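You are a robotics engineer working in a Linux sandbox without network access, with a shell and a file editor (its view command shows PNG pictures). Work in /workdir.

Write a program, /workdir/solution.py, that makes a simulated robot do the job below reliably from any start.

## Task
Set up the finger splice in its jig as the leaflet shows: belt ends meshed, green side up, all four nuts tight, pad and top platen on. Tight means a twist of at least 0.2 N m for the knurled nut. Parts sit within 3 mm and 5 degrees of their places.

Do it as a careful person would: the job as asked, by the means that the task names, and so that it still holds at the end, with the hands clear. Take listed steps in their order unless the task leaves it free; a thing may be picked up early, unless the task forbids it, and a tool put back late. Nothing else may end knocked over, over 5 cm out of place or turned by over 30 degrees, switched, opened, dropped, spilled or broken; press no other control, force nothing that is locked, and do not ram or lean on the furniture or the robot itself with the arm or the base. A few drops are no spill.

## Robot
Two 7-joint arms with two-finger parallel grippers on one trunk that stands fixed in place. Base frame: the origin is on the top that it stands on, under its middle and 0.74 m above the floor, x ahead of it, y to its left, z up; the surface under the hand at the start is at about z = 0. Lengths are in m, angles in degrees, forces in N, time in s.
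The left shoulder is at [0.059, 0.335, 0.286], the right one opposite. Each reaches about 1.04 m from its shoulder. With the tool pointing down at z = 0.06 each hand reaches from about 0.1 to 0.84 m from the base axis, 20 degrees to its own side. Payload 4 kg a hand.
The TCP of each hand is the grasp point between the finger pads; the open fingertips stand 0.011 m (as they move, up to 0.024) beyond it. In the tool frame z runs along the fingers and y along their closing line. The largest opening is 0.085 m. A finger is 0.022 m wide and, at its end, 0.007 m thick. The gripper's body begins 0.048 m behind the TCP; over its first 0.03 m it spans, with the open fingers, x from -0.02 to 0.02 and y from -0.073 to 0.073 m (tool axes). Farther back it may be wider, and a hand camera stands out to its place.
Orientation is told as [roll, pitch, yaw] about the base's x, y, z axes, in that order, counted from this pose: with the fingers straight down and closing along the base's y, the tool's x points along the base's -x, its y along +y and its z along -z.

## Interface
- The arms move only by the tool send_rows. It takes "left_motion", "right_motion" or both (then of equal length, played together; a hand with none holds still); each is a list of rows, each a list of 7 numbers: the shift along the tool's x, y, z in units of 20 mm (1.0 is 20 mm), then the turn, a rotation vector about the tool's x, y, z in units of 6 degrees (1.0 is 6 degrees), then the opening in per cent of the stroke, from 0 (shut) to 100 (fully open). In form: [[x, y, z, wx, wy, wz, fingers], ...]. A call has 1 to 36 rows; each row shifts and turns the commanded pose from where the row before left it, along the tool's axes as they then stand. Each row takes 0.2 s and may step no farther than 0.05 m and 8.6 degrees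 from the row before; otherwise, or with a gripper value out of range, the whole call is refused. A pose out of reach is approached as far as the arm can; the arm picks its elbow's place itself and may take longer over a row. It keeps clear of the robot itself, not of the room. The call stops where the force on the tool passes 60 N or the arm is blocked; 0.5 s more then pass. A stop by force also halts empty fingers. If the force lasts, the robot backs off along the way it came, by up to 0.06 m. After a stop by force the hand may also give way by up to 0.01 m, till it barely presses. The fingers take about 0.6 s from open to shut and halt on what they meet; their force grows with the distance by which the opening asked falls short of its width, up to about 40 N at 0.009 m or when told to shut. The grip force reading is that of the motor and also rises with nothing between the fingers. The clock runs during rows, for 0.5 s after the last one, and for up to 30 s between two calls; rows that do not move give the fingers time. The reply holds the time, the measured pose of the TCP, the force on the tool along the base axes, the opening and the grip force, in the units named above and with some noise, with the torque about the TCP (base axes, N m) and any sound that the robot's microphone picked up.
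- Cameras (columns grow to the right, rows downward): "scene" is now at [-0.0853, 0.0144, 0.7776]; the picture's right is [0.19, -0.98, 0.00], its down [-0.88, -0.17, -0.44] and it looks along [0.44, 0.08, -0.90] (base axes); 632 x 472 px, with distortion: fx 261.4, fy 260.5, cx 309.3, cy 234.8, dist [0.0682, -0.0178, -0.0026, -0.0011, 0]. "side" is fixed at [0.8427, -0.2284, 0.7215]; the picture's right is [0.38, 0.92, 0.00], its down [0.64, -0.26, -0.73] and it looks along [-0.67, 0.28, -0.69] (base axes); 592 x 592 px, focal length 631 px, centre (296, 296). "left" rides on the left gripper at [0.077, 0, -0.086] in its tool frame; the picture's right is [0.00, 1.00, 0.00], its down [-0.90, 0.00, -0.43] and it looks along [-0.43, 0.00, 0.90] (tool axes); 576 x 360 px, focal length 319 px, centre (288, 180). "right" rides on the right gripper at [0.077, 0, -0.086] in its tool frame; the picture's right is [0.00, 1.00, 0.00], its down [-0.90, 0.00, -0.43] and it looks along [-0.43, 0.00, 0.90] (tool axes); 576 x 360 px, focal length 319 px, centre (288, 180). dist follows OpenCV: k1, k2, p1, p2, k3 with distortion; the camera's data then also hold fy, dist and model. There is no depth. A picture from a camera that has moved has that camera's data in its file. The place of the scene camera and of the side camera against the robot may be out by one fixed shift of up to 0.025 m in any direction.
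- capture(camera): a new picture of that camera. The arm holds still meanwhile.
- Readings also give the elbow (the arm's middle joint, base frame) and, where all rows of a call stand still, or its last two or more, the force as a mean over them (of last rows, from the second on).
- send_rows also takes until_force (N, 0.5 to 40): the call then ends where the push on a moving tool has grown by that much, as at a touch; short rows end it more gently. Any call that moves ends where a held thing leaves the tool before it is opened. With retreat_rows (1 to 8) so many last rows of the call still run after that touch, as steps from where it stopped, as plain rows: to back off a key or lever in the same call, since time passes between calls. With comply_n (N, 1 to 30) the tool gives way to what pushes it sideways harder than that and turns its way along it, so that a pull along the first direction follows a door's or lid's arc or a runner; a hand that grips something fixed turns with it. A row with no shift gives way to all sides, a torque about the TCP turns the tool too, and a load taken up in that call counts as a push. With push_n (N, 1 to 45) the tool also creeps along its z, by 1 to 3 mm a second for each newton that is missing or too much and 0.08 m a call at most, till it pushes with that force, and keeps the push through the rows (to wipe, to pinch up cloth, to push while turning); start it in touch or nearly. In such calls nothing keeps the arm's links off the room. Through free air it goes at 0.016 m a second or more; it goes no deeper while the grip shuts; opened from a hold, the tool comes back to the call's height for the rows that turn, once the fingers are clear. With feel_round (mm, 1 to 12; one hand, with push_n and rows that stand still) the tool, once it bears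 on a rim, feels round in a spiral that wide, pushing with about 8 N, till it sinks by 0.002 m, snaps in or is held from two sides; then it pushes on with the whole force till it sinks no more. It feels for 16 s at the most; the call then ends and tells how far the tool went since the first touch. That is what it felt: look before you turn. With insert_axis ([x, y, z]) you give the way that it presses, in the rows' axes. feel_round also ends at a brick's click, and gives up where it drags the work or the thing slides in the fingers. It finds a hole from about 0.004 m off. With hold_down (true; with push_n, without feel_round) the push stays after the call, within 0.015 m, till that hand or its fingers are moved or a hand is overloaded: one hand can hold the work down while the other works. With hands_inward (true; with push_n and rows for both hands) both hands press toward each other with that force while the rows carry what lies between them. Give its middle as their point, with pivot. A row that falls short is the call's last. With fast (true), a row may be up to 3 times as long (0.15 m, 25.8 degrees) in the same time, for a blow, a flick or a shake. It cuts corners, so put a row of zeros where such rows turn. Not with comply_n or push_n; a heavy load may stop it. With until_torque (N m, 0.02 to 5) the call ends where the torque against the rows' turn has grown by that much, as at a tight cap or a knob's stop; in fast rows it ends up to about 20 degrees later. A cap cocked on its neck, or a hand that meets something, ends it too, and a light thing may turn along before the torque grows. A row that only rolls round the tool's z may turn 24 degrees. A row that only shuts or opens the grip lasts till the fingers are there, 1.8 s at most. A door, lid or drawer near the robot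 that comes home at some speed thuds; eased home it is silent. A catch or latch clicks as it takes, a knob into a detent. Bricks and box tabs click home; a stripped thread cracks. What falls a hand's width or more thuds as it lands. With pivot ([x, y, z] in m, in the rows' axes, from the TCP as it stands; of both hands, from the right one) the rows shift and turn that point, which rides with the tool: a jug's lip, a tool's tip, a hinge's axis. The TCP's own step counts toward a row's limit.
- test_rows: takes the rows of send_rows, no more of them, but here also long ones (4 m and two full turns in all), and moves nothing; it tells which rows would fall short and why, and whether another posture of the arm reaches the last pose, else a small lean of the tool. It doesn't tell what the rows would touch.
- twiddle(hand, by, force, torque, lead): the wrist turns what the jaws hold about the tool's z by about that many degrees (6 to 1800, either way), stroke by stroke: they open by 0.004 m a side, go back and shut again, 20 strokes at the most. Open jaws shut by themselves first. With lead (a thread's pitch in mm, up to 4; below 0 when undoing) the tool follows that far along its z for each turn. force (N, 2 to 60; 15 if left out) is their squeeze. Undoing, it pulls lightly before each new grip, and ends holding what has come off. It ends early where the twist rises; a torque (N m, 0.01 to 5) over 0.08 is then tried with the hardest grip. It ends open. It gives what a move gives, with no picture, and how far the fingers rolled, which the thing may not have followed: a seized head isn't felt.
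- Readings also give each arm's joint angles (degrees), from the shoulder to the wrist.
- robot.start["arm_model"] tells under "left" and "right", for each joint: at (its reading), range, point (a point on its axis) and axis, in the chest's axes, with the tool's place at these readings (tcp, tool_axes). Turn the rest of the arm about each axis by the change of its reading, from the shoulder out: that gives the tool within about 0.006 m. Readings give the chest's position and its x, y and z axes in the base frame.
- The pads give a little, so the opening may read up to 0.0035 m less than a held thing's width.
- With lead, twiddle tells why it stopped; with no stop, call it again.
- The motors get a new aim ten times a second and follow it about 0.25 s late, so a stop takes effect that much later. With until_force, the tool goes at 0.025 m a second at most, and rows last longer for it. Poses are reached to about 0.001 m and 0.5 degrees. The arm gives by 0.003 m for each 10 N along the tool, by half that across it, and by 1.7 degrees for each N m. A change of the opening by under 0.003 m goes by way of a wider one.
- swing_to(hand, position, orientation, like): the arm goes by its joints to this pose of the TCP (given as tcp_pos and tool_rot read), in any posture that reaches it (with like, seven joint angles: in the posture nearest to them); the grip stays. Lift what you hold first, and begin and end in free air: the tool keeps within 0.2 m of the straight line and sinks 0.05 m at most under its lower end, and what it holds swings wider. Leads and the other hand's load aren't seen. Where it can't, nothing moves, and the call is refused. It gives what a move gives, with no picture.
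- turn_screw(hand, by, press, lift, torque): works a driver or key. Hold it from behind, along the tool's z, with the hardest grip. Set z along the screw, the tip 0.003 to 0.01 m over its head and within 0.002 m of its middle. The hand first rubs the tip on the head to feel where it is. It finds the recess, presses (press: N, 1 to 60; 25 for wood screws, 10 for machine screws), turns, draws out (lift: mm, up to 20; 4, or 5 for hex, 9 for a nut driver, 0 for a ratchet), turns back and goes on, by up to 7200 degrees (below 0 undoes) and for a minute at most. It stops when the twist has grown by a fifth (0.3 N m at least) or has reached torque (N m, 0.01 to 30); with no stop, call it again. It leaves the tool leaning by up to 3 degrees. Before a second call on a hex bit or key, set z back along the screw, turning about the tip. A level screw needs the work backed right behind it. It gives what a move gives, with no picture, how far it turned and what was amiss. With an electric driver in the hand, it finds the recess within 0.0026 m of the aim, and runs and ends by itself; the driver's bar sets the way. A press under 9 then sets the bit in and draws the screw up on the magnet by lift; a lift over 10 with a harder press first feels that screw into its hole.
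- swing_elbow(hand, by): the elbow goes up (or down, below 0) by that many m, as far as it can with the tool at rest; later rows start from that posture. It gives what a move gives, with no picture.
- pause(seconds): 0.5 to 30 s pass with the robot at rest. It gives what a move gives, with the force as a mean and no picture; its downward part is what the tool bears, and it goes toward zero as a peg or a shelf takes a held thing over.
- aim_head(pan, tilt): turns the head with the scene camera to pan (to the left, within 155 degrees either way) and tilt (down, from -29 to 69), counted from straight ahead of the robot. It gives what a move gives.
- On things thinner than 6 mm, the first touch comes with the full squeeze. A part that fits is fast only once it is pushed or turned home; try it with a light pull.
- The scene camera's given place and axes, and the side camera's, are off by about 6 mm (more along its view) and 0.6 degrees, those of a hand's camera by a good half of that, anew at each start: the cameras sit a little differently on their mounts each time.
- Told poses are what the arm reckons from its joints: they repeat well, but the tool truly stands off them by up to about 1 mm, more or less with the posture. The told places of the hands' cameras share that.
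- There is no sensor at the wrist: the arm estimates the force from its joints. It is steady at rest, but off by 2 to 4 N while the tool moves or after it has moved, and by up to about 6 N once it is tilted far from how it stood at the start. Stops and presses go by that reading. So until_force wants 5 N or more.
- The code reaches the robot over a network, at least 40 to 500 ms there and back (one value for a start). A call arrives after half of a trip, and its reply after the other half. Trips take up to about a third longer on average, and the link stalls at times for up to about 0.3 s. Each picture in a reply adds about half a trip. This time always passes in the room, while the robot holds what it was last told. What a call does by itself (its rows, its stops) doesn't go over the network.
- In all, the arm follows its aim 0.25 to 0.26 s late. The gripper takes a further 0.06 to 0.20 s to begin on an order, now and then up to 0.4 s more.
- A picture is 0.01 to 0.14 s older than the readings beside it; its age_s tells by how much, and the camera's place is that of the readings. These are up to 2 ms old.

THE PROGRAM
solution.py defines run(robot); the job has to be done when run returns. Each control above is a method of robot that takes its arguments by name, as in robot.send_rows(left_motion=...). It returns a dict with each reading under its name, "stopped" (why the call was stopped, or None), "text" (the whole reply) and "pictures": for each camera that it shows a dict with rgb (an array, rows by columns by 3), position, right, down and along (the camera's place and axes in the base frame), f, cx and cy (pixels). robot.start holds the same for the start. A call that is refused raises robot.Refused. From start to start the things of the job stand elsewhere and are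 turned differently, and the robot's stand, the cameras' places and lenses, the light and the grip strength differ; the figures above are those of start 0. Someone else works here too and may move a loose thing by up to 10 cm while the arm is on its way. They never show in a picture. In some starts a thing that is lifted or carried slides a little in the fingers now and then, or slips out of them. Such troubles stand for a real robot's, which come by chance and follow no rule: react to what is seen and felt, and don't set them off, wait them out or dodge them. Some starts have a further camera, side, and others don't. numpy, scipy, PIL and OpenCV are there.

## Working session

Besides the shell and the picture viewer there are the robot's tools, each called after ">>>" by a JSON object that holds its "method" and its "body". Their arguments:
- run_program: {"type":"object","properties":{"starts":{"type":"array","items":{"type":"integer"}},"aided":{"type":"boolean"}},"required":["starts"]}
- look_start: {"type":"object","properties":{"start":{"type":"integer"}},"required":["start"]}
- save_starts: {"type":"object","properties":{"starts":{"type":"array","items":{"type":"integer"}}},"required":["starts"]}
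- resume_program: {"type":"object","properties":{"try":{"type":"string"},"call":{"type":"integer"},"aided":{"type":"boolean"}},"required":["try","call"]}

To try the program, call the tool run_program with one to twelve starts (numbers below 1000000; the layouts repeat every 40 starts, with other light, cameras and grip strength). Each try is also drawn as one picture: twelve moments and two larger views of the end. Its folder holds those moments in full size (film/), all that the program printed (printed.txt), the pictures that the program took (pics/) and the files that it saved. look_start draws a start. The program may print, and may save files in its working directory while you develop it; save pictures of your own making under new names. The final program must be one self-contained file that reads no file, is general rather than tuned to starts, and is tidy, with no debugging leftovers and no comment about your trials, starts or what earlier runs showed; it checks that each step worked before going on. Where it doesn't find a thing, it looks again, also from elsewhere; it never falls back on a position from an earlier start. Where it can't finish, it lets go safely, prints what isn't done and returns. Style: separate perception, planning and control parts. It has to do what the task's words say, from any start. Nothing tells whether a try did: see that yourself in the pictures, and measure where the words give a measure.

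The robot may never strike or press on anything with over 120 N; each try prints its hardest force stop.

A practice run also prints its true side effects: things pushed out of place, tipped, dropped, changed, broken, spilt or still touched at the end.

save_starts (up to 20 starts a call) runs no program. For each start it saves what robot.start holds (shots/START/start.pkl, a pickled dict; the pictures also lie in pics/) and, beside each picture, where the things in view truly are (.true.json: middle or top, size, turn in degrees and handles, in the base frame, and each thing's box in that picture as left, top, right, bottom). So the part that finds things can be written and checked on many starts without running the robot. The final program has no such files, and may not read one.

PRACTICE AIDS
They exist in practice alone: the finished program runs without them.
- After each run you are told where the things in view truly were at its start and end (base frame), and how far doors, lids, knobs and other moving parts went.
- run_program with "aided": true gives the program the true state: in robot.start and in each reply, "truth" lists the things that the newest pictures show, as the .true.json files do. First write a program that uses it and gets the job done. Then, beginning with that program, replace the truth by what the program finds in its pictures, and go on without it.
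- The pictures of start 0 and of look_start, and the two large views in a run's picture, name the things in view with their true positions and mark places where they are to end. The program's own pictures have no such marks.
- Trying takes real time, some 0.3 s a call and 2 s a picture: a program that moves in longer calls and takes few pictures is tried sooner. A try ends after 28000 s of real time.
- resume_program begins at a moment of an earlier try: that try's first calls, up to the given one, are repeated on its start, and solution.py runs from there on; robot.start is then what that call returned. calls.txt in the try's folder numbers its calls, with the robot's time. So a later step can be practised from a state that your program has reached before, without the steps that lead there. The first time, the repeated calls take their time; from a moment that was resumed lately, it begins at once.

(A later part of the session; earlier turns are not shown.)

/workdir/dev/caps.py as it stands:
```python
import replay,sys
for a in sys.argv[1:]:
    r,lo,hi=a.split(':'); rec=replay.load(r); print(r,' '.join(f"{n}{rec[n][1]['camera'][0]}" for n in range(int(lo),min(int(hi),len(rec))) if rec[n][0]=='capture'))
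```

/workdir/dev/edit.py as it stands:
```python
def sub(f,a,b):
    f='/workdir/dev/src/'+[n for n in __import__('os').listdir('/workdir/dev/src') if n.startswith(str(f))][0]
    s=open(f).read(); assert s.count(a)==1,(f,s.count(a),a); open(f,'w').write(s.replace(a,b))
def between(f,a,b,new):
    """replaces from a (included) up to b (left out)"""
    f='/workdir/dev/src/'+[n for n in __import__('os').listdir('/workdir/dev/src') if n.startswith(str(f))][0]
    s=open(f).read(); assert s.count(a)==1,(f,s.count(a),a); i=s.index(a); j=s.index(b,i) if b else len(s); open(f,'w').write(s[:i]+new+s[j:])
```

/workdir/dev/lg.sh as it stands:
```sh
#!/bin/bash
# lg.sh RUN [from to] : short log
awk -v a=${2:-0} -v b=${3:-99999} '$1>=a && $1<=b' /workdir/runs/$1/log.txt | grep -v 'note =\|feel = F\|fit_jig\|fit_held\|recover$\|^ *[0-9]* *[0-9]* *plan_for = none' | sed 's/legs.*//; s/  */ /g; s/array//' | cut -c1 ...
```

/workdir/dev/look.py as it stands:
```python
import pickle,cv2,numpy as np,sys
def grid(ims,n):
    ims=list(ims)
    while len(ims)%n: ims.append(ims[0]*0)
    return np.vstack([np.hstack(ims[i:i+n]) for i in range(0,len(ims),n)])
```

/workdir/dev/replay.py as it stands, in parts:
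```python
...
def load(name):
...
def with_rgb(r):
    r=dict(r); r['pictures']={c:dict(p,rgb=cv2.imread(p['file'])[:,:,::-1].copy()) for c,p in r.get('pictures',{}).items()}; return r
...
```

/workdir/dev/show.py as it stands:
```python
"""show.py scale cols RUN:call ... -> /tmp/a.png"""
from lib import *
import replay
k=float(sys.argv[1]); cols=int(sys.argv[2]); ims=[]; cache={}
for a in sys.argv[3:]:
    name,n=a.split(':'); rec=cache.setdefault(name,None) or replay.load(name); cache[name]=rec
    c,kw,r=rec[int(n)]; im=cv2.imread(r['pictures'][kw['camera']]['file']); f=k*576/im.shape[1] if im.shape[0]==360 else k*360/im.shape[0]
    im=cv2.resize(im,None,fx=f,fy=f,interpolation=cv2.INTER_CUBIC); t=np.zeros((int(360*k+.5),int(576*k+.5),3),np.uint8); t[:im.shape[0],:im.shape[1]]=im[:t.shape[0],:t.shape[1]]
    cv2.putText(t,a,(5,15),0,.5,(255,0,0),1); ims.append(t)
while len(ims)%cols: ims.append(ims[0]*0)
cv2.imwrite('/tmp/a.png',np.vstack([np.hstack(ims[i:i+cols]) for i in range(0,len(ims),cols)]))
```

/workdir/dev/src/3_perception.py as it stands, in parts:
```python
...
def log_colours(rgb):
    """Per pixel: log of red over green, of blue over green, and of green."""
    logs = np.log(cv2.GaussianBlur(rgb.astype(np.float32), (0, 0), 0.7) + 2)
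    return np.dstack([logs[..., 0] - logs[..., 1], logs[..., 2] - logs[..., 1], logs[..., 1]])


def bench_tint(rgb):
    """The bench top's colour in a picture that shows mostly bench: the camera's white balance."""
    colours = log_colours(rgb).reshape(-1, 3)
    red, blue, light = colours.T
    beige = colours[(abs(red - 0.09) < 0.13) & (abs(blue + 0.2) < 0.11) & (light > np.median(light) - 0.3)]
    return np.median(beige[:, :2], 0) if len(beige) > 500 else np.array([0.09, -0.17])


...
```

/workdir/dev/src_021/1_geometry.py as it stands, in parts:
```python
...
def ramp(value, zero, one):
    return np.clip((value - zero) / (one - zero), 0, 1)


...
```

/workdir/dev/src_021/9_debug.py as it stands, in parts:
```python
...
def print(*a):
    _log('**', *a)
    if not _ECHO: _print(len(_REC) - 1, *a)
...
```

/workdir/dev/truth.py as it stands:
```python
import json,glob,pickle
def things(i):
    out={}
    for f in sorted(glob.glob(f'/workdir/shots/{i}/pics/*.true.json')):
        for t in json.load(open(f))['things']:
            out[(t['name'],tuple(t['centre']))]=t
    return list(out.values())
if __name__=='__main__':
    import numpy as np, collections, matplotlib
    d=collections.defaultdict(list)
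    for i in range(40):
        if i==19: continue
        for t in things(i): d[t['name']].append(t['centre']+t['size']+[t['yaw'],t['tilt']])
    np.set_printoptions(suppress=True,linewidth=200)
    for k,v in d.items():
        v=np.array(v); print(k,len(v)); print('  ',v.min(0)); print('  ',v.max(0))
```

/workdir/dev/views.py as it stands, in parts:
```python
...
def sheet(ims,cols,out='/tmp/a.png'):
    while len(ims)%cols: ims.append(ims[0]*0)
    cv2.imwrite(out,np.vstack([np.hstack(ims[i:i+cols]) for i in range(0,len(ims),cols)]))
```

```bash
cd /workdir/dev; python3 - <<'E'
import replay,numpy as np,glob,pickle
out={}
for run in sorted(glob.glob('/workdir/runs/01[2-4]_*')+glob.glob('/workdir/runs/02*')):
    try: rec=pickle.load(open(run+'/rec.pkl','rb'))
    except Exception: continue
    g=[r[f'{s}_grip_force'] for c,k,r in rec if c=='send_rows' and isinstance(r,dict) for s in('left','right') if f'{s}_motion' in k and k[f'{s}_motion'][-1][6]==0 and 0.018<r[f'{s}_width']<0.06]
    if g: out[int(run.split('start')[1])]=round(float(np.median(g)))
print(sorted(out.items())); print(sorted(out.values()))
E
python3 caps.py 022_start34:44:70; python3 show.py 1.2 2 022_start34:45 022_start34:48 022_start34:61 022_start34:55 2>&1 | tail -1; grep -v 'fit_jig' ../runs/022_start34/log.txt | sed -n 4,16p | cut -c1-420
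```

```text
[(0, 40), (1, 29), (2, 24), (3, 43), (4, 33), (5, 28), (6, 36), (7, 44), (8, 28), (9, 38), (10, 41), (11, 22), (12, 39), (13, 29), (14, 26), (15, 29), (16, 37), (17, 34), (18, 38), (21, 23), (22, 35), (23, 32), (24, 22), (25, 23), (27, 37), (28, 41), (30, 28), (31, 34), (36, 43), (37, 39), (38, 26), (39, 35)]
[22, 22, 23, 23, 24, 26, 26, 28, 28, 28, 29, 29, 29, 32, 33, 34, 34, 35, 35, 36, 37, 37, 38, 38, 39, 39, 40, 41, 41, 43, 43, 44]
022_start34 44r 51r 54r 58s 61r 62l 63r 69l
KeyError: 'camera'
 44    89  note = 0.6 [('lower', 529, -535, 0, 18), ('belt ', 343, 170, 14, 15), ('belt ', 269, 170, 14, 14), ('clamp', 277, -359, 0, 15), ('clamp', 312, 352, 0, 15), ('nut', 354, -514, 0, 17), ('nut', 432, -219, 0, 15), ('nut', 447, -79, 0, 15), ('nut', 162, 157, 0, 13), ('pad', 390, -427, 12, 16)]
 44    89  get_bearings = shift [13.4 12.6  0. ] leaflet [ 519.7 -207.9    0.     0.     0.     0. ]
 44    89  work_on ===== lower platen real 107
 46    95   plan_for = right seat [ 529.2 -535.8    0.     0.     0.   100. ]  lean 0 play 0.007 at [ 0.  0. 22.] legs 3 [ 25.  20. -18. 122.  10.  40. 140.]
 51   107   note = 0.17 [('nut', 354, -514, 0, 17), ('pad', 390, -427, 12, 16)]
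 51   107   plan_for = none
 51   107   plan_for = none
 54   111   note = 0.3 [('belt ', 343, 170, 14, 15), ('belt ', 269, 170, 14, 14), ('clamp', 312, 352, 0, 15), ('nut', 432, -219, 0, 15), ('nut', 447, -79, 0, 15), ('nut', 162, 157, 0, 13)]
 54   111   plan_for = none
 58   117   note = 0.7 [('lower', 529, -535, 0, 18), ('belt ', 343, 170, 14, 15), ('belt ', 269, 170, 14, 14), ('clamp', 277, -359, 0, 15), ('clamp', 312, 352, 0, 15), ('nut', 354, -514, 0, 17), ('nut', 432, -219, 0, 15), ('nut', 444, -79, 0, 15), ('nut', 165, 154, 0, 13), ('pad', 390, -427, 12, 16)]
 59   117   plan_for = right seat [ 529.2 -535.8    0.     0.     0.   102. ]  lean 0 play 0.007 at [12.  0. 22.] legs 1 [-40.  22.  39.  79. -14.  84.  13.]
 61   124   note = 0.17 [('nut', 354, -514, 0, 17), ('pad', 390, -427, 12, 16)]
 61   124   plan_for = none
```

```bash
cd /workdir/dev; python3 show.py 1.3 2 022_start34:44 022_start34:51 022_start34:58 022_start34:61 2>&1 | tail -1
```

```text
(no output)
```

View /tmp/a.png

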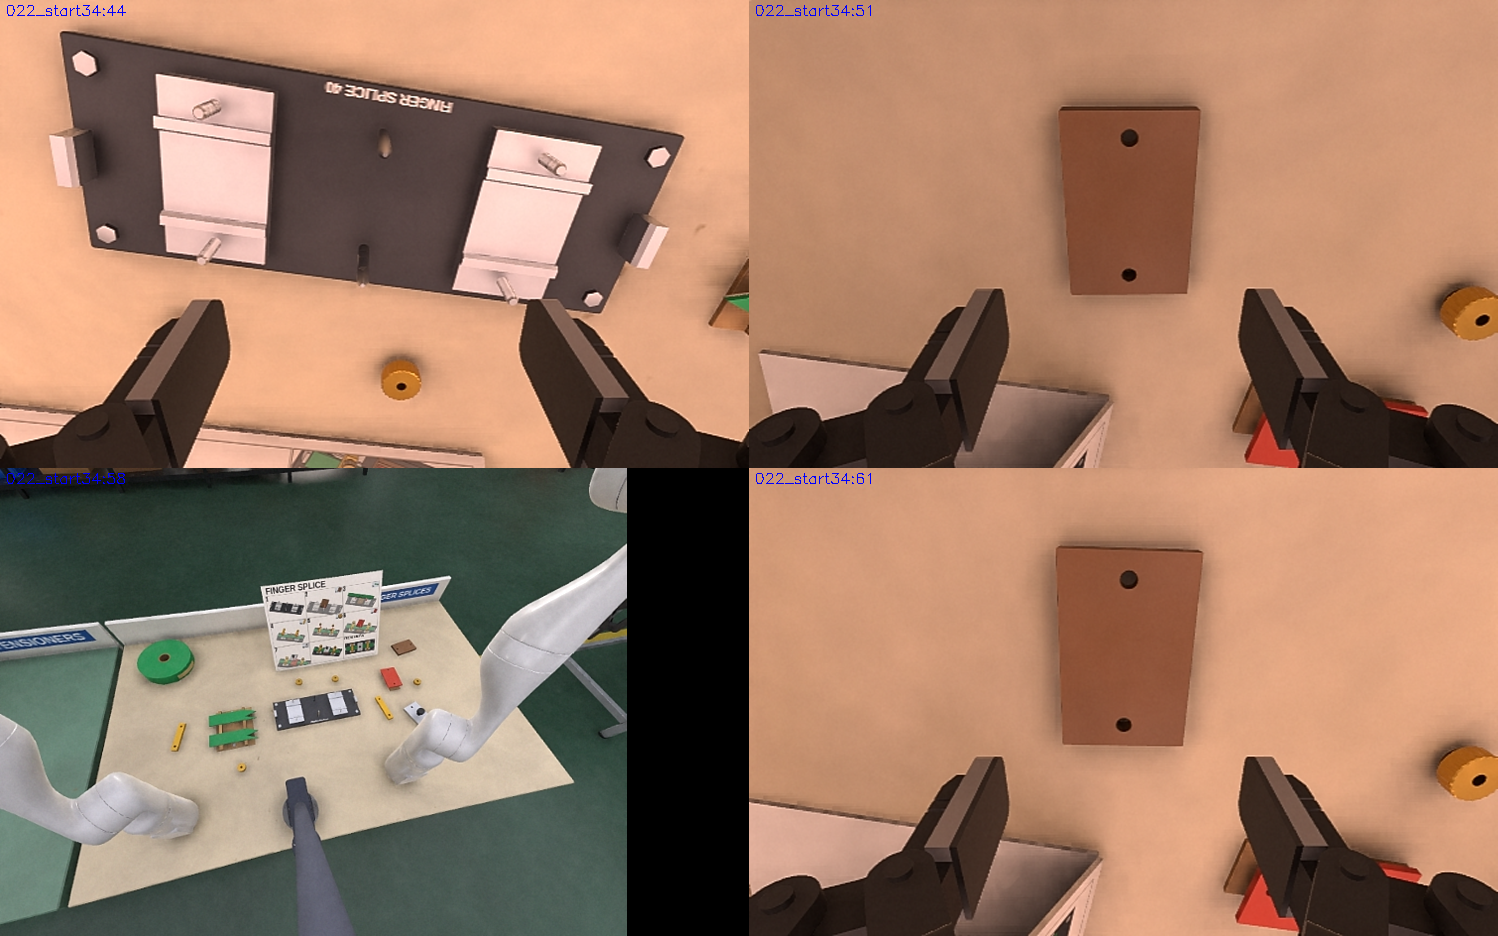

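```bash
cd /workdir/dev; python3 - <<'E'
from views import *
import glob
def mode_tint(rgb):
    colours = log_colours(rgb)[::2,::2].reshape(-1, 3)
    red, blue, light = colours.T
    bright = colours[(light > np.percentile(light,80) - 0.5)][:, :2]
    H,xe,ye=np.histogram2d(*bright.T,bins=(np.arange(-.3,.6,.02),np.arange(-.6,.2,.02)))
    H=cv2.GaussianBlur(H,(0,0),1); i,j=np.unravel_index(H.argmax(),H.shape); c=np.array([xe[i],ye[j]])+.01
    near=(abs(bright-c)<.05).all(1)
    return np.median(bright[near],0),near.mean()
for run in sorted(glob.glob('/workdir/runs/01[34]_*')+glob.glob('/workdir/runs/02[12]*')):
    run=run.split('/')[-1]; rec=replay.load(run); s=run
    for side in('left','right','scene'):
        n=next(i for i,(c,k,r) in enumerate(rec) if c=='capture' and k['camera']==side)
        rgb=replay.with_rgb(rec[n][2])['pictures'][side]['rgb']; a=bench_tint(rgb); b,sh=mode_tint(rgb)
        s+=f' | {b[0]:.2f} {b[1]:.2f} {sh:.2f}'+(f' DIFF {a[0]:.2f} {a[1]:.2f}' if abs(a-b).max()>.02 else '')
    print(s)
E
```

```text
013_start0 | 0.11 -0.19 0.80 | 0.08 -0.15 0.76 | 0.08 -0.18 0.55
013_start1 | 0.10 -0.19 0.85 | 0.13 -0.25 0.83 | 0.09 -0.19 0.63
013_start2 | 0.13 -0.19 0.83 | 0.11 -0.19 0.82 | 0.09 -0.18 0.53
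013_start4 | 0.14 -0.18 0.79 | -0.02 -0.07 0.81 DIFF -0.01 -0.10 | 0.15 -0.17 0.48
013_start5 | 0.11 -0.18 0.86 | 0.10 -0.18 0.86 | 0.06 -0.16 0.50
013_start7 | 0.08 -0.16 0.83 | 0.10 -0.17 0.84 | 0.08 -0.16 0.53
013_start8 | 0.09 -0.15 0.83 | 0.06 -0.12 0.84 | 0.05 -0.13 0.51
013_start9 | 0.05 -0.10 0.83 | 0.04 -0.09 0.82 | 0.09 -0.11 0.51
014_start1 | 0.10 -0.19 0.85 | 0.13 -0.25 0.84 | 0.09 -0.19 0.63
014_start10 | 0.18 -0.23 0.80 | 0.09 -0.18 0.86 | 0.10 -0.19 0.47
014_start12 | 0.10 -0.17 0.84 | 0.08 -0.16 0.81 | 0.12 -0.19 0.46
014_start13 | 0.10 -0.19 0.83 | 0.05 -0.15 0.82 | 0.12 -0.20 0.53
014_start2 | 0.13 -0.19 0.83 | 0.11 -0.19 0.81 | 0.09 -0.18 0.53
014_start21 | 0.04 -0.12 0.85 | 0.09 -0.13 0.80 | 0.00 -0.09 0.48 DIFF 0.00 -0.12
014_start25 | 0.08 -0.16 0.82 | 0.14 -0.19 0.84 | 0.09 -0.17 0.52
014_start7 | 0.08 -0.16 0.83 | 0.10 -0.17 0.85 | 0.08 -0.16 0.53
021_start10 | 0.18 -0.23 0.80 | 0.09 -0.18 0.86 | 0.10 -0.19 0.47
021_start14 | 0.12 -0.21 0.83 | 0.09 -0.18 0.85 | 0.09 -0.19 0.52
021_start16 | 0.10 -0.11 0.79 | 0.11 -0.15 0.75 | 0.09 -0.14 0.49
021_start17 | 0.10 -0.16 0.84 | 0.06 -0.15 0.83 | 0.07 -0.15 0.56
021_start2 | 0.13 -0.19 0.83 | 0.11 -0.19 0.82 | 0.09 -0.18 0.53
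021_start22 | 0.07 -0.12 0.82 | 0.10 -0.15 0.82 | 0.07 -0.11 0.54
021_start24 | 0.11 -0.21 0.80 | 0.01 -0.15 0.80 | 0.12 -0.21 0.59
021_start28 | 0.10 -0.17 0.81 | 0.14 -0.19 0.87 | 0.08 -0.16 0.51
021_start3 | 0.08 -0.16 0.79 | 0.10 -0.19 0.83 | 0.09 -0.17 0.66
021_start6 | 0.08 -0.17 0.82 | 0.06 -0.16 0.77 | 0.11 -0.19 0.58
022_start11 | 0.00 -0.12 0.80 | 0.09 -0.17 0.87 | 0.08 -0.14 0.51
022_start15 | 0.10 -0.20 0.80 | 0.10 -0.18 0.76 | 0.10 -0.17 0.63
022_start18 | 0.10 -0.21 0.81 | 0.13 -0.23 0.83 | 0.11 -0.21 0.51
022_start23 | 0.08 -0.16 0.77 | 0.07 -0.15 0.84 | 0.14 -0.19 0.53
022_start27 | 0.07 -0.16 0.81 | 0.01 -0.13 0.87 | 0.08 -0.14 0.62
022_start30 | -0.04 -0.07 0.81 DIFF -0.02 -0.10 | 0.09 -0.13 0.78 | 0.11 -0.15 0.55
022_start31 | 0.08 -0.13 0.85 | 0.07 -0.12 0.75 | 0.10 -0.17 0.63
022_start34 | 0.09 -0.16 0.87 | 0.30 -0.24 0.87 DIFF 0.09 -0.17 | 0.09 -0.13 0.50
022_start36 | 0.08 -0.20 0.76 | 0.03 -0.17 0.77 | 0.14 -0.22 0.52
022_start37 | 0.15 -0.20 0.83 | 0.11 -0.18 0.76 | 0.13 -0.19 0.54
022_start38 | 0.08 -0.15 0.79 | 0.07 -0.14 0.88 | 0.03 -0.13 0.62
022_start39 | 0.06 -0.13 0.83 | 0.07 -0.12 0.84 | -0.01 -0.08 0.60
```

```bash
cd /workdir/dev; python3 - <<'E'
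from edit import *
between(3,'def bench_tint(rgb):','# How well a pixel fits','''def bench_tint(rgb):
    """The commonest bright colour, which is that of the bench top: it gives the camera's white balance."""
    colours = log_colours(rgb)[::2, ::2].reshape(-1, 3)
    bright = colours[colours[:, 2] > np.percentile(colours[:, 2], 80) - 0.5, :2]
    ticks = np.arange(-0.8, 0.8, 0.02)
    counts = cv2.GaussianBlur(np.histogram2d(*bright.T, bins=(ticks, ticks))[0], (0, 0), 1)
    commonest = ticks[np.array(np.unravel_index(counts.argmax(), counts.shape))] + 0.01
    return np.median(bright[(abs(bright - commonest) < 0.05).all(1)], 0)


''')
E
cat lib.py | head -50; cat t_scene.py | head -40; df -h /workdir | tail -1; du -sh ../shots
```

```text
import sys,glob,pickle,json,time
sys.path.insert(0,'/workdir/dev')
for _f in sorted(glob.glob('/workdir/dev/src/[1-6]*.py')): exec(compile(open(_f).read(),_f,'exec'))
from truth import things
from look import grid
np.set_printoptions(precision=2,suppress=True,linewidth=200)
NAMES={'lower platen':LOWER_PLATEN,'fingered belt end':BELT,'clamp bar':BAR,'knurled nut':NUT,'silicone pad':PAD,'top platen':TOP_PLATEN}
def true_part(t):
    k=NAMES[t['name']]; return Part(k,level_pose(*t['centre'][:2],t['foot_top_z'][0],(t['yaw']+(0 if k is BELT else 90))*DEG))
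def true_leaflet(t): return level_pose(*t['centre'][:2],0,(t['yaw']+90)*DEG)@pose((-.0965,0,0))
IDS=[i for i in range(40) if i!=19]
def draw(im,view,edges,T,k=1.5,col=(0,0,255),cover=None):
    for rows in edges(apply(inverse(T),view.eye)).values():
        X=apply(T,rows[:,:3]); X=X[view.shows(X,cover)]
        for q in view.project(X): cv2.circle(im,tuple(int(v*16) for v in (q+.5)*k-.5),12,col,-1,cv2.LINE_AA,4)
def big(view,k=1.5): return cv2.resize(view.rgb[:,:,::-1],None,fx=k,fy=k,interpolation=cv2.INTER_CUBIC)
def pic(run,name):
    p=json.load(open(f'/workdir/runs/{run}/pics/{name}.json')); p['rgb']=cv2.imread(f'/workdir/runs/{run}/pics/{name}.png')[:,:,::-1].copy(); return p
from lib import *
J={}
for i in IDS:
    s=pickle.load(open(f'/workdir/shots/{i}/start.pkl','rb')); v=View(s['pictures']['scene']); t0=time.time()
    jig=find_jig(v,(.45,0),.55); t1=time.time()
    if jig is None: print(i,'no jig'); continue
    lf=find_leaflet(v,jig); t2=time.time(); T=things(i)
    tl=true_leaflet([t for t in T if t['name']=='leaflet'][0])
    F=find_parts(v,jig[:2,3],.65,JIG.at(jig)+(LEAFLET.at(lf) if lf is not None else Boxes())); t3=time.time()
    TP=[true_part(t) for t in T if t['name'] in NAMES]; err=[];miss=[];used=set();ye=[]
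    for p in TP:
        c=[f for f in F if f.kind is p.kind and norm(f.pose[:2,3]-p.pose[:2,3])<.03]
        if c: used.add(id(c[0])); err.append(c[0].pose[:2,3]-p.pose[:2,3]); ye.append(gap(nearest_like(p.kind,c[0].pose,p.pose),p.pose)[1]/DEG)
        else: miss.append((p.kind.name,p.pose[:2,3]))
    m=np.mean(err,0); jig=shifted(jig,-np.append(m,0)); J[i]=jig
    print(i,'jig',(jig[:2,3]*1000).round(),round(yaw_of(jig)/DEG),'leaf',None if lf is None else (round(gap(lf,tl)[0]*1000),round(gap(lf,tl)[1]/DEG)),'shift',(m*1000).round(),'max',round(abs(err-m).max()*1000),round(max(ye)),'MISS',miss,'FALSE',[(f.kind.name,f.pose[:2,3]) for f in F if id(f) not in used],np.diff([t0,t1,t2,t3]) if i==0 else '')
pickle.dump(J,open('/workdir/dev/jigs.pkl','wb'))
/dev/vda        252G  4.3G   77G   6% /
177M	../shots
```

>>> {"method": "save_starts", "body": {"starts": [1000,1001,1002,1003,1004,1005,1006,1007,1008,1009,1010,1011,1012,1013,1014,1015,1016,1017,1018,1020]}}

```text
shots/1000: start.pkl, pics/000_scene.true.json, pics/000_right.true.json, pics/000_left.true.json, pics/000_side.true.json
shots/1001: start.pkl, pics/000_scene.true.json, pics/000_right.true.json, pics/000_left.true.json, pics/000_side.true.json
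shots/1002: start.pkl, pics/000_scene.true.json, pics/000_right.true.json, pics/000_left.true.json, pics/000_side.true.json
shots/1003: start.pkl, pics/000_scene.true.json, pics/000_right.true.json, pics/000_left.true.json, pics/000_side.true.json
shots/1004: start.pkl, pics/000_scene.true.json, pics/000_right.true.json, pics/000_left.true.json, pics/000_side.true.json
shots/1005: start.pkl, pics/000_scene.true.json, pics/000_right.true.json, pics/000_left.true.json, pics/000_side.true.json
shots/1006: start.pkl, pics/000_scene.true.json, pics/000_right.true.json, pics/000_left.true.json, pics/000_side.true.json
shots/1007: start.pkl, pics/000_scene.true.json, pics/000_right.true.json, pics/000_left.true.json, pics/000_side.true.json
shots/1008: start.pkl, pics/000_scene.true.json, pics/000_right.true.json, pics/000_left.true.json, pics/000_side.true.json
shots/1009: start.pkl, pics/000_scene.true.json, pics/000_right.true.json, pics/000_left.true.json, pics/000_side.true.json
shots/1010: start.pkl, pics/000_scene.true.json, pics/000_right.true.json, pics/000_left.true.json, pics/000_side.true.json
shots/1011: start.pkl, pics/000_scene.true.json, pics/000_right.true.json, pics/000_left.true.json, pics/000_side.true.json
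shots/1012: start.pkl, pics/000_scene.true.json, pics/000_right.true.json, pics/000_left.true.json, pics/000_side.true.json
shots/1013: start.pkl, pics/000_scene.true.json, pics/000_right.true.json, pics/000_left.true.json, pics/000_side.true.json
shots/1014: start.pkl, pics/000_scene.true.json, pics/000_right.true.json, pics/000_left.true.json, pics/000_side.true.json
shots/1015: start.pkl, pics/000_scene.true.json, pics/000_right.true.json, pics/000_left.true.json, pics/000_side.true.json
shots/1016: start.pkl, pics/000_scene.true.json, pics/000_right.true.json, pics/000_left.true.json, pics/000_side.true.json
shots/1017: start.pkl, pics/000_scene.true.json, pics/000_right.true.json, pics/000_left.true.json, pics/000_side.true.json
shots/1018: start.pkl, pics/000_scene.true.json, pics/000_right.true.json, pics/000_left.true.json, pics/000_side.true.json
shots/1020: start.pkl, pics/000_scene.true.json, pics/000_right.true.json, pics/000_left.true.json, pics/000_side.true.json
```

>>> {"method": "save_starts", "body": {"starts": [1021,1022,1023,1024,1025,1026,1027,1028,1029,1030,1031,1032,1033,1034,1035,1036,1037,1038,1039,1040]}}

```text
shots/1021: start.pkl, pics/000_scene.true.json, pics/000_right.true.json, pics/000_left.true.json, pics/000_side.true.json
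shots/1022: start.pkl, pics/000_scene.true.json, pics/000_right.true.json, pics/000_left.true.json, pics/000_side.true.json
shots/1023: start.pkl, pics/000_scene.true.json, pics/000_right.true.json, pics/000_left.true.json, pics/000_side.true.json
shots/1024: start.pkl, pics/000_scene.true.json, pics/000_right.true.json, pics/000_left.true.json, pics/000_side.true.json
shots/1025: start.pkl, pics/000_scene.true.json, pics/000_right.true.json, pics/000_left.true.json, pics/000_side.true.json
shots/1026: start.pkl, pics/000_scene.true.json, pics/000_right.true.json, pics/000_left.true.json, pics/000_side.true.json
shots/1027: start.pkl, pics/000_scene.true.json, pics/000_right.true.json, pics/000_left.true.json, pics/000_side.true.json
shots/1028: start.pkl, pics/000_scene.true.json, pics/000_right.true.json, pics/000_left.true.json, pics/000_side.true.json
shots/1029: start.pkl, pics/000_scene.true.json, pics/000_right.true.json, pics/000_left.true.json, pics/000_side.true.json
shots/1030: start.pkl, pics/000_scene.true.json, pics/000_right.true.json, pics/000_left.true.json, pics/000_side.true.json
shots/1031: start.pkl, pics/000_scene.true.json, pics/000_right.true.json, pics/000_left.true.json, pics/000_side.true.json
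shots/1032: start.pkl, pics/000_scene.true.json, pics/000_right.true.json, pics/000_left.true.json, pics/000_side.true.json
shots/1033: start.pkl, pics/000_scene.true.json, pics/000_right.true.json, pics/000_left.true.json, pics/000_side.true.json
shots/1034: start.pkl, pics/000_scene.true.json, pics/000_right.true.json, pics/000_left.true.json, pics/000_side.true.json
shots/1035: start.pkl, pics/000_scene.true.json, pics/000_right.true.json, pics/000_left.true.json, pics/000_side.true.json
shots/1036: start.pkl, pics/000_scene.true.json, pics/000_right.true.json, pics/000_left.true.json, pics/000_side.true.json
shots/1037: start.pkl, pics/000_scene.true.json, pics/000_right.true.json, pics/000_left.true.json, pics/000_side.true.json
shots/1038: start.pkl, pics/000_scene.true.json, pics/000_right.true.json, pics/000_left.true.json, pics/000_side.true.json
shots/1039: start.pkl, pics/000_scene.true.json, pics/000_right.true.json, pics/000_left.true.json, pics/000_side.true.json
shots/1040: start.pkl, pics/000_scene.true.json, pics/000_right.true.json, pics/000_left.true.json, pics/000_side.true.json
```

>>> {"method": "save_starts", "body": {"starts": [1041,1042,1043,1044,1045,1046,1047,1048,1049,1050,1051,1052,1053,1054,1055,1056,1057,1058,1060,1061]}}

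```text
shots/1041: start.pkl, pics/000_scene.true.json, pics/000_right.true.json, pics/000_left.true.json, pics/000_side.true.json
shots/1042: start.pkl, pics/000_scene.true.json, pics/000_right.true.json, pics/000_left.true.json, pics/000_side.true.json
shots/1043: start.pkl, pics/000_scene.true.json, pics/000_right.true.json, pics/000_left.true.json, pics/000_side.true.json
shots/1044: start.pkl, pics/000_scene.true.json, pics/000_right.true.json, pics/000_left.true.json, pics/000_side.true.json
shots/1045: start.pkl, pics/000_scene.true.json, pics/000_right.true.json, pics/000_left.true.json, pics/000_side.true.json
shots/1046: start.pkl, pics/000_scene.true.json, pics/000_right.true.json, pics/000_left.true.json, pics/000_side.true.json
shots/1047: start.pkl, pics/000_scene.true.json, pics/000_right.true.json, pics/000_left.true.json, pics/000_side.true.json
shots/1048: start.pkl, pics/000_scene.true.json, pics/000_right.true.json, pics/000_left.true.json, pics/000_side.true.json
shots/1049: start.pkl, pics/000_scene.true.json, pics/000_right.true.json, pics/000_left.true.json, pics/000_side.true.json
shots/1050: start.pkl, pics/000_scene.true.json, pics/000_right.true.json, pics/000_left.true.json, pics/000_side.true.json
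shots/1051: start.pkl, pics/000_scene.true.json, pics/000_right.true.json, pics/000_left.true.json, pics/000_side.true.json
shots/1052: start.pkl, pics/000_scene.true.json, pics/000_right.true.json, pics/000_left.true.json, pics/000_side.true.json
shots/1053: start.pkl, pics/000_scene.true.json, pics/000_right.true.json, pics/000_left.true.json, pics/000_side.true.json
shots/1054: start.pkl, pics/000_scene.true.json, pics/000_right.true.json, pics/000_left.true.json, pics/000_side.true.json
shots/1055: start.pkl, pics/000_scene.true.json, pics/000_right.true.json, pics/000_left.true.json, pics/000_side.true.json
shots/1056: start.pkl, pics/000_scene.true.json, pics/000_right.true.json, pics/000_left.true.json, pics/000_side.true.json
shots/1057: start.pkl, pics/000_scene.true.json, pics/000_right.true.json, pics/000_left.true.json, pics/000_side.true.json
shots/1058: start.pkl, pics/000_scene.true.json, pics/000_right.true.json, pics/000_left.true.json, pics/000_side.true.json
shots/1060: start.pkl, pics/000_scene.true.json, pics/000_right.true.json, pics/000_left.true.json, pics/000_side.true.json
shots/1061: start.pkl, pics/000_scene.true.json, pics/000_right.true.json, pics/000_left.true.json, pics/000_side.true.json
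```

>>> {"method": "save_starts", "body": {"starts": [1062,1063,1064,1065,1066,1067,1068,1069,1070,1071,1072,1073,1074,1075,1076,1077,1078,1079,1080,1081]}}

```text
shots/1062: start.pkl, pics/000_scene.true.json, pics/000_right.true.json, pics/000_left.true.json, pics/000_side.true.json
shots/1063: start.pkl, pics/000_scene.true.json, pics/000_right.true.json, pics/000_left.true.json, pics/000_side.true.json
shots/1064: start.pkl, pics/000_scene.true.json, pics/000_right.true.json, pics/000_left.true.json, pics/000_side.true.json
shots/1065: start.pkl, pics/000_scene.true.json, pics/000_right.true.json, pics/000_left.true.json, pics/000_side.true.json
shots/1066: start.pkl, pics/000_scene.true.json, pics/000_right.true.json, pics/000_left.true.json, pics/000_side.true.json
shots/1067: start.pkl, pics/000_scene.true.json, pics/000_right.true.json, pics/000_left.true.json, pics/000_side.true.json
shots/1068: start.pkl, pics/000_scene.true.json, pics/000_right.true.json, pics/000_left.true.json, pics/000_side.true.json
shots/1069: start.pkl, pics/000_scene.true.json, pics/000_right.true.json, pics/000_left.true.json, pics/000_side.true.json
shots/1070: start.pkl, pics/000_scene.true.json, pics/000_right.true.json, pics/000_left.true.json, pics/000_side.true.json
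shots/1071: start.pkl, pics/000_scene.true.json, pics/000_right.true.json, pics/000_left.true.json, pics/000_side.true.json
shots/1072: start.pkl, pics/000_scene.true.json, pics/000_right.true.json, pics/000_left.true.json, pics/000_side.true.json
shots/1073: start.pkl, pics/000_scene.true.json, pics/000_right.true.json, pics/000_left.true.json, pics/000_side.true.json
shots/1074: start.pkl, pics/000_scene.true.json, pics/000_right.true.json, pics/000_left.true.json, pics/000_side.true.json
shots/1075: start.pkl, pics/000_scene.true.json, pics/000_right.true.json, pics/000_left.true.json, pics/000_side.true.json
shots/1076: start.pkl, pics/000_scene.true.json, pics/000_right.true.json, pics/000_left.true.json, pics/000_side.true.json
shots/1077: start.pkl, pics/000_scene.true.json, pics/000_right.true.json, pics/000_left.true.json, pics/000_side.true.json
shots/1078: start.pkl, pics/000_scene.true.json, pics/000_right.true.json, pics/000_left.true.json, pics/000_side.true.json
shots/1079: start.pkl, pics/000_scene.true.json, pics/000_right.true.json, pics/000_left.true.json, pics/000_side.true.json
shots/1080: start.pkl, pics/000_scene.true.json, pics/000_right.true.json, pics/000_left.true.json, pics/000_side.true.json
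shots/1081: start.pkl, pics/000_scene.true.json, pics/000_right.true.json, pics/000_left.true.json, pics/000_side.true.json
```

```bash
cd /workdir/dev; cat truth.py
```

```text
import json,glob,pickle
def things(i):
    out={}
    for f in sorted(glob.glob(f'/workdir/shots/{i}/pics/*.true.json')):
        for t in json.load(open(f))['things']:
            out[(t['name'],tuple(t['centre']))]=t
    return list(out.values())
if __name__=='__main__':
    import numpy as np, collections, matplotlib
    d=collections.defaultdict(list)
    for i in range(40):
        if i==19: continue
        for t in things(i): d[t['name']].append(t['centre']+t['size']+[t['yaw'],t['tilt']])
    np.set_printoptions(suppress=True,linewidth=200)
    for k,v in d.items():
        v=np.array(v); print(k,len(v)); print('  ',v.min(0)); print('  ',v.max(0))
```

```bash
cd /workdir/dev; cat > t_cam.py <<'E'
from lib import *
import os
rows=[]
ids=sorted(int(d) for d in os.listdir('/workdir/shots') if os.path.exists(f'/workdir/shots/{d}/start.pkl'))
for i in ids:
    s=pickle.load(open(f'/workdir/shots/{i}/start.pkl','rb'))
    for cam in('scene','left','right'):
        rgb=np.asarray(s['pictures'][cam]['rgb']); t=bench_tint(rgb); c=log_colours(rgb)
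        m=(abs(c[...,:2]-t)<.05).all(2)&(c[...,2]>4); m=cv2.erode(m.astype(np.uint8),np.ones((5,5)))>0
        if m.sum()<500: print(i,cam,'little',t); continue
        g=rgb[...,1].astype(np.float32); noise=np.std((g-cv2.GaussianBlur(g,(0,0),1.5))[m])
        e=cv2.magnitude(cv2.Sobel(cv2.GaussianBlur(g,(0,0),.5),5,1,0),cv2.Sobel(cv2.GaussianBlur(g,(0,0),.5),5,0,1))/8
        rows.append((i,cam,*t,np.median(g[m]),(rgb[m].max(1)>=254).mean(),noise,np.percentile(e,99.8)/np.median(g[m]),m.mean()))
pickle.dump(rows,open('cams2.pkl','wb'))
for cam in('scene','left','right'):
    a=np.array([r[2:] for r in rows if r[1]==cam]); print(cam,len(a)); print(np.percentile(a,[0,2,10,50,90,98,100],axis=0))
for k,name in enumerate(('r','b','level','sat','noise','sharp','share')):
    o=sorted(rows,key=lambda r:r[2+k]); print(name,[(r[0],r[1][0],round(float(r[2+k]),2)) for r in o[:4]+o[-4:]])
E
python3 - < t_cam.py
```

```text
scene 119
[[ -0.01  -0.24 141.     0.     1.14   0.28   0.16]
 [  0.01  -0.23 162.24   0.     1.35   0.3    0.17]
 [  0.03  -0.21 180.4    0.     1.5    0.31   0.19]
 [  0.09  -0.16 200.     0.     1.77   0.35   0.24]
 [  0.13  -0.11 224.     0.06   2.45   0.39   0.32]
 [  0.16  -0.02 240.64   0.46   5.2    0.42   0.35]
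 [  0.19   0.   248.     0.84   9.73   0.44   0.4 ]]
left 119
[[ -0.03  -0.26 160.     0.     0.94   0.27   0.13]
 [ -0.01  -0.23 168.     0.     1.01   0.27   0.3 ]
 [  0.03  -0.2  175.8    0.     1.2    0.3    0.34]
 [  0.08  -0.15 195.     0.     1.7    0.38   0.41]
 [  0.12  -0.1  225.2    0.1    2.8    0.45   0.48]
 [  0.15  -0.05 245.12   0.57  12.85   0.48   0.53]
 [  0.16  -0.   255.     0.9   14.48   0.51   0.55]]
right 119
[[ -0.02  -0.25 157.     0.     0.81   0.25   0.36]
 [  0.    -0.23 159.72   0.     1.03   0.25   0.37]
 [  0.04  -0.2  171.8    0.     1.11   0.29   0.42]
 [  0.08  -0.16 197.     0.     1.61   0.37   0.5 ]
 [  0.13  -0.12 223.     0.12   2.3    0.44   0.58]
 [  0.15  -0.06 241.     0.78   6.05   0.47   0.63]
 [  0.3   -0.03 255.     0.98  19.     0.49   0.65]]
r [(30, 'l', -0.03), (1077, 'r', -0.02), (4, 'r', -0.02), (1049, 'l', -0.01), (1074, 'r', 0.16), (32, 's', 0.17), (1072, 's', 0.19), (34, 'r', 0.3)]
b [(1041, 'l', -0.26), (1, 'r', -0.25), (1029, 'l', -0.25), (34, 'r', -0.24), (16, 'l', -0.01), (10, 'l', -0.0), (21, 's', 0.0), (11, 's', 0.0)]
level [(11, 's', 141.0), (1064, 's', 154.0), (32, 'r', 157.0), (22, 'r', 158.0), (10, 'r', 253.0), (10, 'l', 255.0), (21, 'r', 255.0), (1037, 'l', 255.0)]
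sat [(0, 's', 0.0), (0, 'l', 0.0), (1, 's', 0.0), (1, 'l', 0.0), (10, 'r', 0.89), (10, 'l', 0.9), (21, 'r', 0.95), (1030, 'r', 0.98)]
noise [(21, 'r', 0.81), (1014, 'l', 0.94), (18, 'l', 0.96), (1021, 'r', 1.0), (15, 'l', 13.22), (7, 'l', 13.46), (23, 'l', 14.48), (1077, 'r', 19.0)]
sharp [(16, 'r', 0.25), (24, 'r', 0.25), (14, 'r', 0.25), (33, 'r', 0.26), (1022, 'r', 0.49), (1057, 'r', 0.49), (1063, 'l', 0.5), (25, 'l', 0.51)]
share [(10, 'l', 0.13), (1050, 's', 0.16), (21, 's', 0.16), (10, 's', 0.17), (16, 'r', 0.62), (1056, 'r', 0.64), (28, 'r', 0.64), (1068, 'r', 0.65)]
```

```bash
cd /workdir/dev; python3 - <<'E'
from views import *
ims=[]
for i,c in ((11,'scene'),(21,'scene'),(1050,'scene'),(10,'left'),(1037,'left'),(1030,'right'),(1077,'right'),(23,'left'),(1072,'scene')):
    s=pickle.load(open(f'/workdir/shots/{i}/start.pkl','rb')); rgb=np.asarray(s['pictures'][c]['rgb']); t=bench_tint(rgb)
    im=cv2.resize(rgb[:,:,::-1],(520,340)); cv2.putText(im,f'{i} {c} {t.round(2)}',(5,15),0,.5,(0,0,255),2); ims.append(im)
sheet(ims,3)
E
```

```text
(no output)
```

View /tmp/a.png

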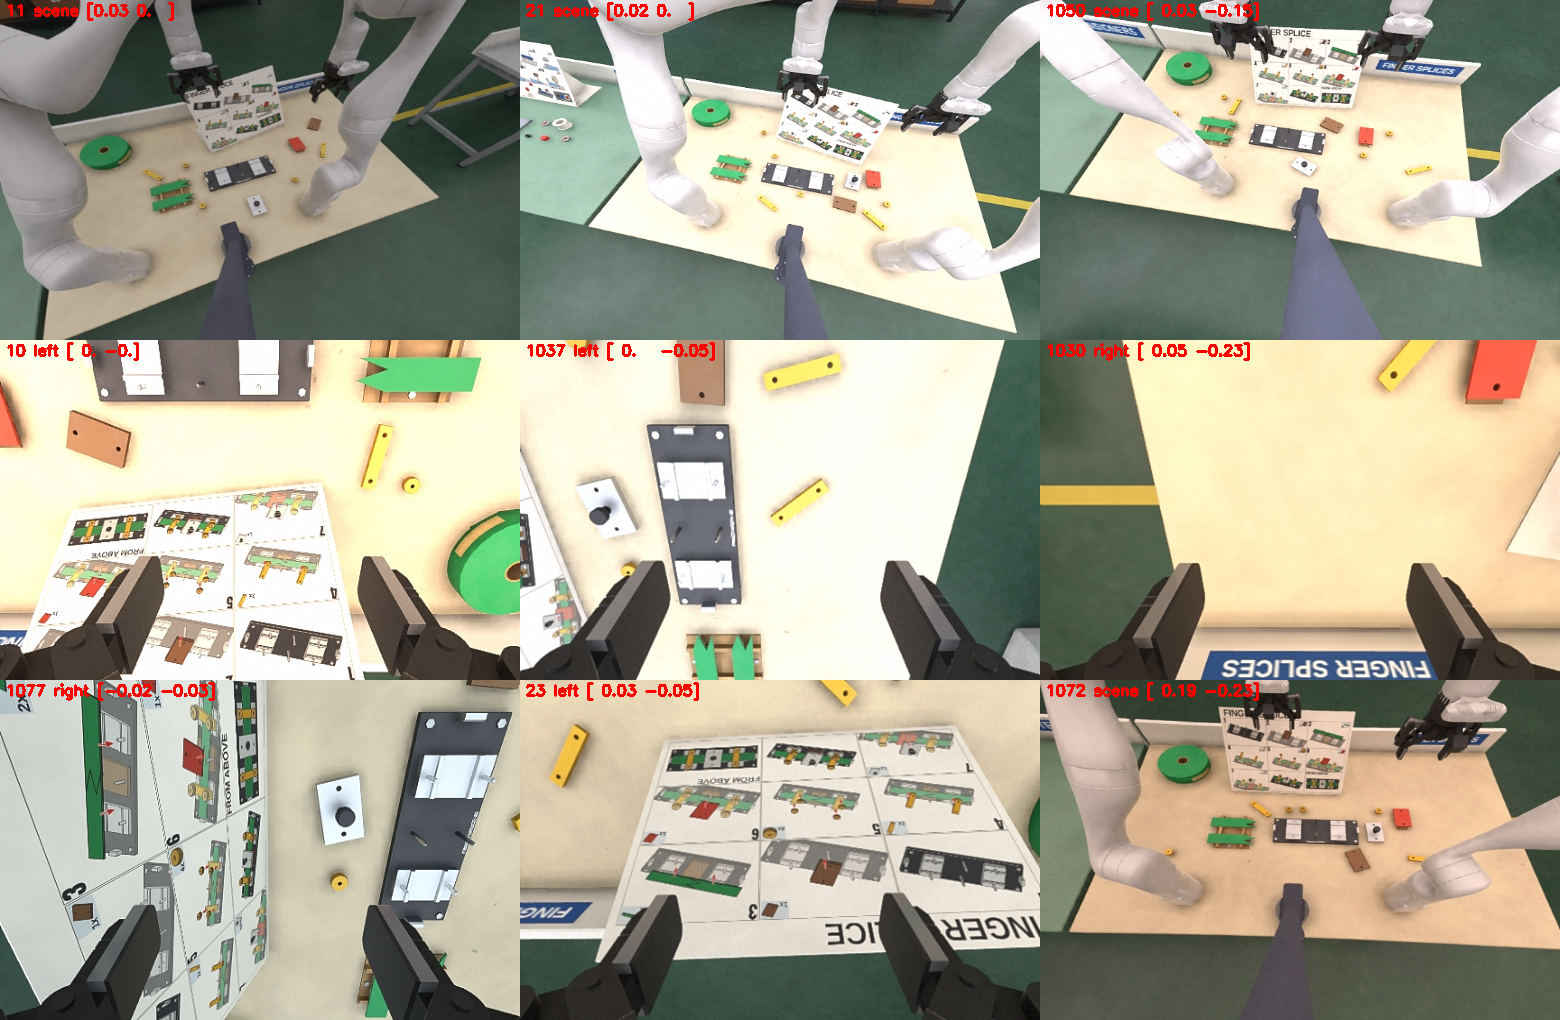

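```bash
cd /workdir/dev; python3 - <<'E'
from edit import *
between(3,'def bench_tint(rgb):','# How well a pixel fits','''def bench_tint(rgb):
    """The commonest bright and warm colour, which is that of the bench top: the camera's white balance."""
    colours = log_colours(rgb)[::2, ::2].reshape(-1, 3)
    red, blue = colours[colours[:, 2] > np.percentile(colours[:, 2], 80) - 0.5, :2].T
    ticks = np.arange(-0.8, 0.8, 0.02)
    counts = np.histogram2d(red, blue, (ticks, ticks), weights=0.1 + ramp(red - blue, 0, 0.2))[0]
    peak = ticks[np.array(np.unravel_index(cv2.GaussianBlur(counts, (0, 0), 1).argmax(), counts.shape))] + 0.01
    near = (abs(red - peak[0]) < 0.05) & (abs(blue - peak[1]) < 0.05)
    return np.median([red[near], blue[near]], 1)


''')
E
python3 - < t_cam.py | tail -7; python3 - <<'E'
from views import *
import glob
for run in sorted(glob.glob('/workdir/runs/02[12]*'))+['/014_start21']:
    run=run.split('/')[-1]; rec=replay.load(run); s=run
    for side in('left','right','scene'):
        ns=[i for i,(c,k,r) in enumerate(rec) if c=='capture' and k['camera']==side]; ns=ns[:4]+ns[4::4]
        sat=[]
        for n in ns:
            rgb=cv2.imread(rec[n][2]['pictures'][side]['file']); sat.append(((rgb.max(2)>=254).mean(),(rgb[...,1]>=254).mean()))
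        sat=np.array(sat); s+=f' | {np.median(sat[:,0]):.2f} {sat[:,0].max():.2f} g{sat[:,1].max():.2f} @{ns[sat[:,0].argmax()]}'
    print(s)
E
```

```text
r [(30, 'l', -0.03), (4, 'r', -0.02), (1049, 'l', -0.01), (39, 's', -0.01), (1074, 'r', 0.16), (32, 's', 0.17), (1072, 's', 0.19), (34, 'r', 0.3)]
b [(1041, 'l', -0.26), (1, 'r', -0.25), (1029, 'l', -0.25), (34, 'r', -0.24), (30, 'l', -0.07), (4, 'r', -0.07), (1072, 'l', -0.07), (1009, 'l', -0.06)]
level [(32, 'r', 157.0), (22, 'r', 158.0), (32, 's', 159.0), (1024, 'r', 159.0), (1037, 'l', 254.0), (10, 'l', 255.0), (21, 's', 255.0), (21, 'r', 255.0)]
sat [(0, 's', 0.0), (0, 'l', 0.0), (1, 's', 0.0), (1, 'l', 0.0), (10, 'l', 0.88), (10, 'r', 0.89), (21, 'r', 0.95), (1030, 'r', 0.98)]
noise [(21, 'r', 0.85), (10, 'l', 0.87), (1014, 'l', 0.94), (18, 'l', 0.96), (39, 'l', 2.76), (1066, 'l', 3.61), (1072, 'l', 7.89), (1030, 'l', 10.5)]
sharp [(16, 'r', 0.25), (24, 'r', 0.25), (14, 'r', 0.25), (33, 'r', 0.26), (1022, 'r', 0.49), (1057, 'r', 0.49), (1063, 'l', 0.5), (25, 'l', 0.51)]
share [(1073, 's', 0.14), (1050, 's', 0.16), (21, 's', 0.16), (10, 's', 0.17), (16, 'r', 0.62), (1056, 'r', 0.64), (28, 'r', 0.64), (1068, 'r', 0.65)]
021_start10 | 0.49 0.70 g0.41 @493 | 0.02 0.39 g0.12 @616 | 0.06 0.07 g0.00 @344
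021_start14 | 0.00 0.09 g0.03 @55 | 0.00 0.02 g0.00 @404 | 0.00 0.00 g0.00 @9
021_start16 | 0.00 0.01 g0.00 @236 | 0.00 0.00 g0.00 @61 | 0.00 0.00 g0.00 @369
021_start17 | 0.00 0.01 g0.00 @21 | 0.00 0.07 g0.03 @33 | 0.00 0.00 g0.00 @9
021_start2 | 0.00 0.06 g0.02 @29 | 0.00 0.06 g0.02 @12 | 0.01 0.03 g0.03 @61
021_start22 | 0.00 0.09 g0.06 @32 | 0.00 0.00 g0.00 @21 | 0.00 0.00 g0.00 @9
021_start24 | 0.00 0.07 g0.06 @70 | 0.00 0.12 g0.09 @31 | 0.00 0.00 g0.00 @538
021_start28 | 0.00 0.24 g0.06 @773 | 0.01 0.08 g0.01 @21 | 0.00 0.01 g0.00 @840
021_start3 | 0.00 0.06 g0.03 @30 | 0.00 0.00 g0.00 @175 | 0.00 0.00 g0.00 @8
021_start6 | 0.00 0.07 g0.05 @144 | 0.00 0.01 g0.01 @319 | 0.00 0.00 g0.00 @9
022_start11 | 0.03 0.07 g0.05 @12 | 0.25 0.76 g0.71 @320 | 0.00 0.00 g0.00 @9
022_start15 | 0.00 0.00 g0.00 @32 | 0.00 0.00 g0.00 @12 | 0.00 0.00 g0.00 @255
022_start18 | 0.00 0.00 g0.00 @27 | 0.00 0.00 g0.00 @227 | 0.00 0.00 g0.00 @65
022_start23 | 0.00 0.15 g0.08 @14 | 0.00 0.00 g0.00 @253 | 0.10 0.11 g0.00 @322
022_start27 | 0.00 0.01 g0.01 @404 | 0.00 0.08 g0.04 @18 | 0.00 0.00 g0.00 @316
022_start30 | 0.00 0.05 g0.00 @10 | 0.00 0.00 g0.00 @360 | 0.00 0.00 g0.00 @7
022_start31 | 0.00 0.00 g0.00 @240 | 0.00 0.00 g0.00 @36 | 0.00 0.00 g0.00 @314
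022_start34 | 0.00 0.00 g0.00 @11 | 0.01 0.06 g0.00 @26 | 0.00 0.00 g0.00 @8
022_start36 | 0.00 0.01 g0.01 @148 | 0.00 0.00 g0.00 @12 | 0.00 0.00 g0.00 @317
022_start37 | 0.00 0.04 g0.02 @37 | 0.00 0.00 g0.00 @14 | 0.00 0.00 g0.00 @341
022_start38 | 0.00 0.15 g0.08 @35 | 0.00 0.00 g0.00 @225 | 0.01 0.02 g0.01 @9
022_start39 | 0.13 0.62 g0.48 @397 | 0.14 0.59 g0.11 @445 | 0.06 0.07 g0.06 @422
014_start21 | 0.00 0.17 g0.04 @152 | 0.44 0.65 g0.55 @247 | 0.25 0.26 g0.21 @8
```

```bash
cd /workdir/dev; python3 caps.py 022_start11:305:345; python3 show.py 1.0 3 022_start11:320 022_start39:397 021_start10:493 014_start21:247 022_start39:445 014_start21:8; ./lg.sh 022_start11 302 352 160
```

```text
022_start11 310r 311s 315r 320r 323r 331r 335r 340r
302 1018 work_on ===== nut real 1410
308 1034 plan_for = right FETCH [ 217.8 -500.3 0. -0. -0. 0. ] lean 10 play 0.007 at [ 1. -2. 31.] 
312 1040 plan_for = right FETCH [ 218.3 -500.8 0. 0. 0. 0. ] lean 10 play 0.007 at [ 1. -2. 31.] 
315 1046 exact = (([-0.1, 0.2, -0. , 0. , -0. , 0. ]), 0)
317 1049 shut = True 0.0257
325 1060 feel = True [1. 0.3 9.5]
328 1064 work_on ===== nut real 1469
329 1064 plan_for = right seat [ 441.1 -240.1 0.6 0. 0. -60.2] lean 0 play 0.007 at [ 0. 0. 29.] 
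332 1066 plan_for = right seat [ 440.5 -240.2 0. 0. 0. 0. ] lean 0 play 0.007 at [ 0. 0. 29.] 
335 1071 exact = (([ 0.2, -0.2, -0. , 0. , -0. , -0. ]), 0)
337 1074 shut = True 0.0257
344 1082 wind_back = [ 4. 24. -25. 126. 19. 33. 130.]
348 1086 feel = True [ 0.5 -0.1 3.4]
350 1096 feel = True [ 0. 0. -6.]
350 1096 start_nut = True [0.2 1.1 3.8]
352 1097 best_fit = [-0. -0.1 1.8 0. -0. -0. ] 0.92 44
352 1097 nut_on = 3.76
```

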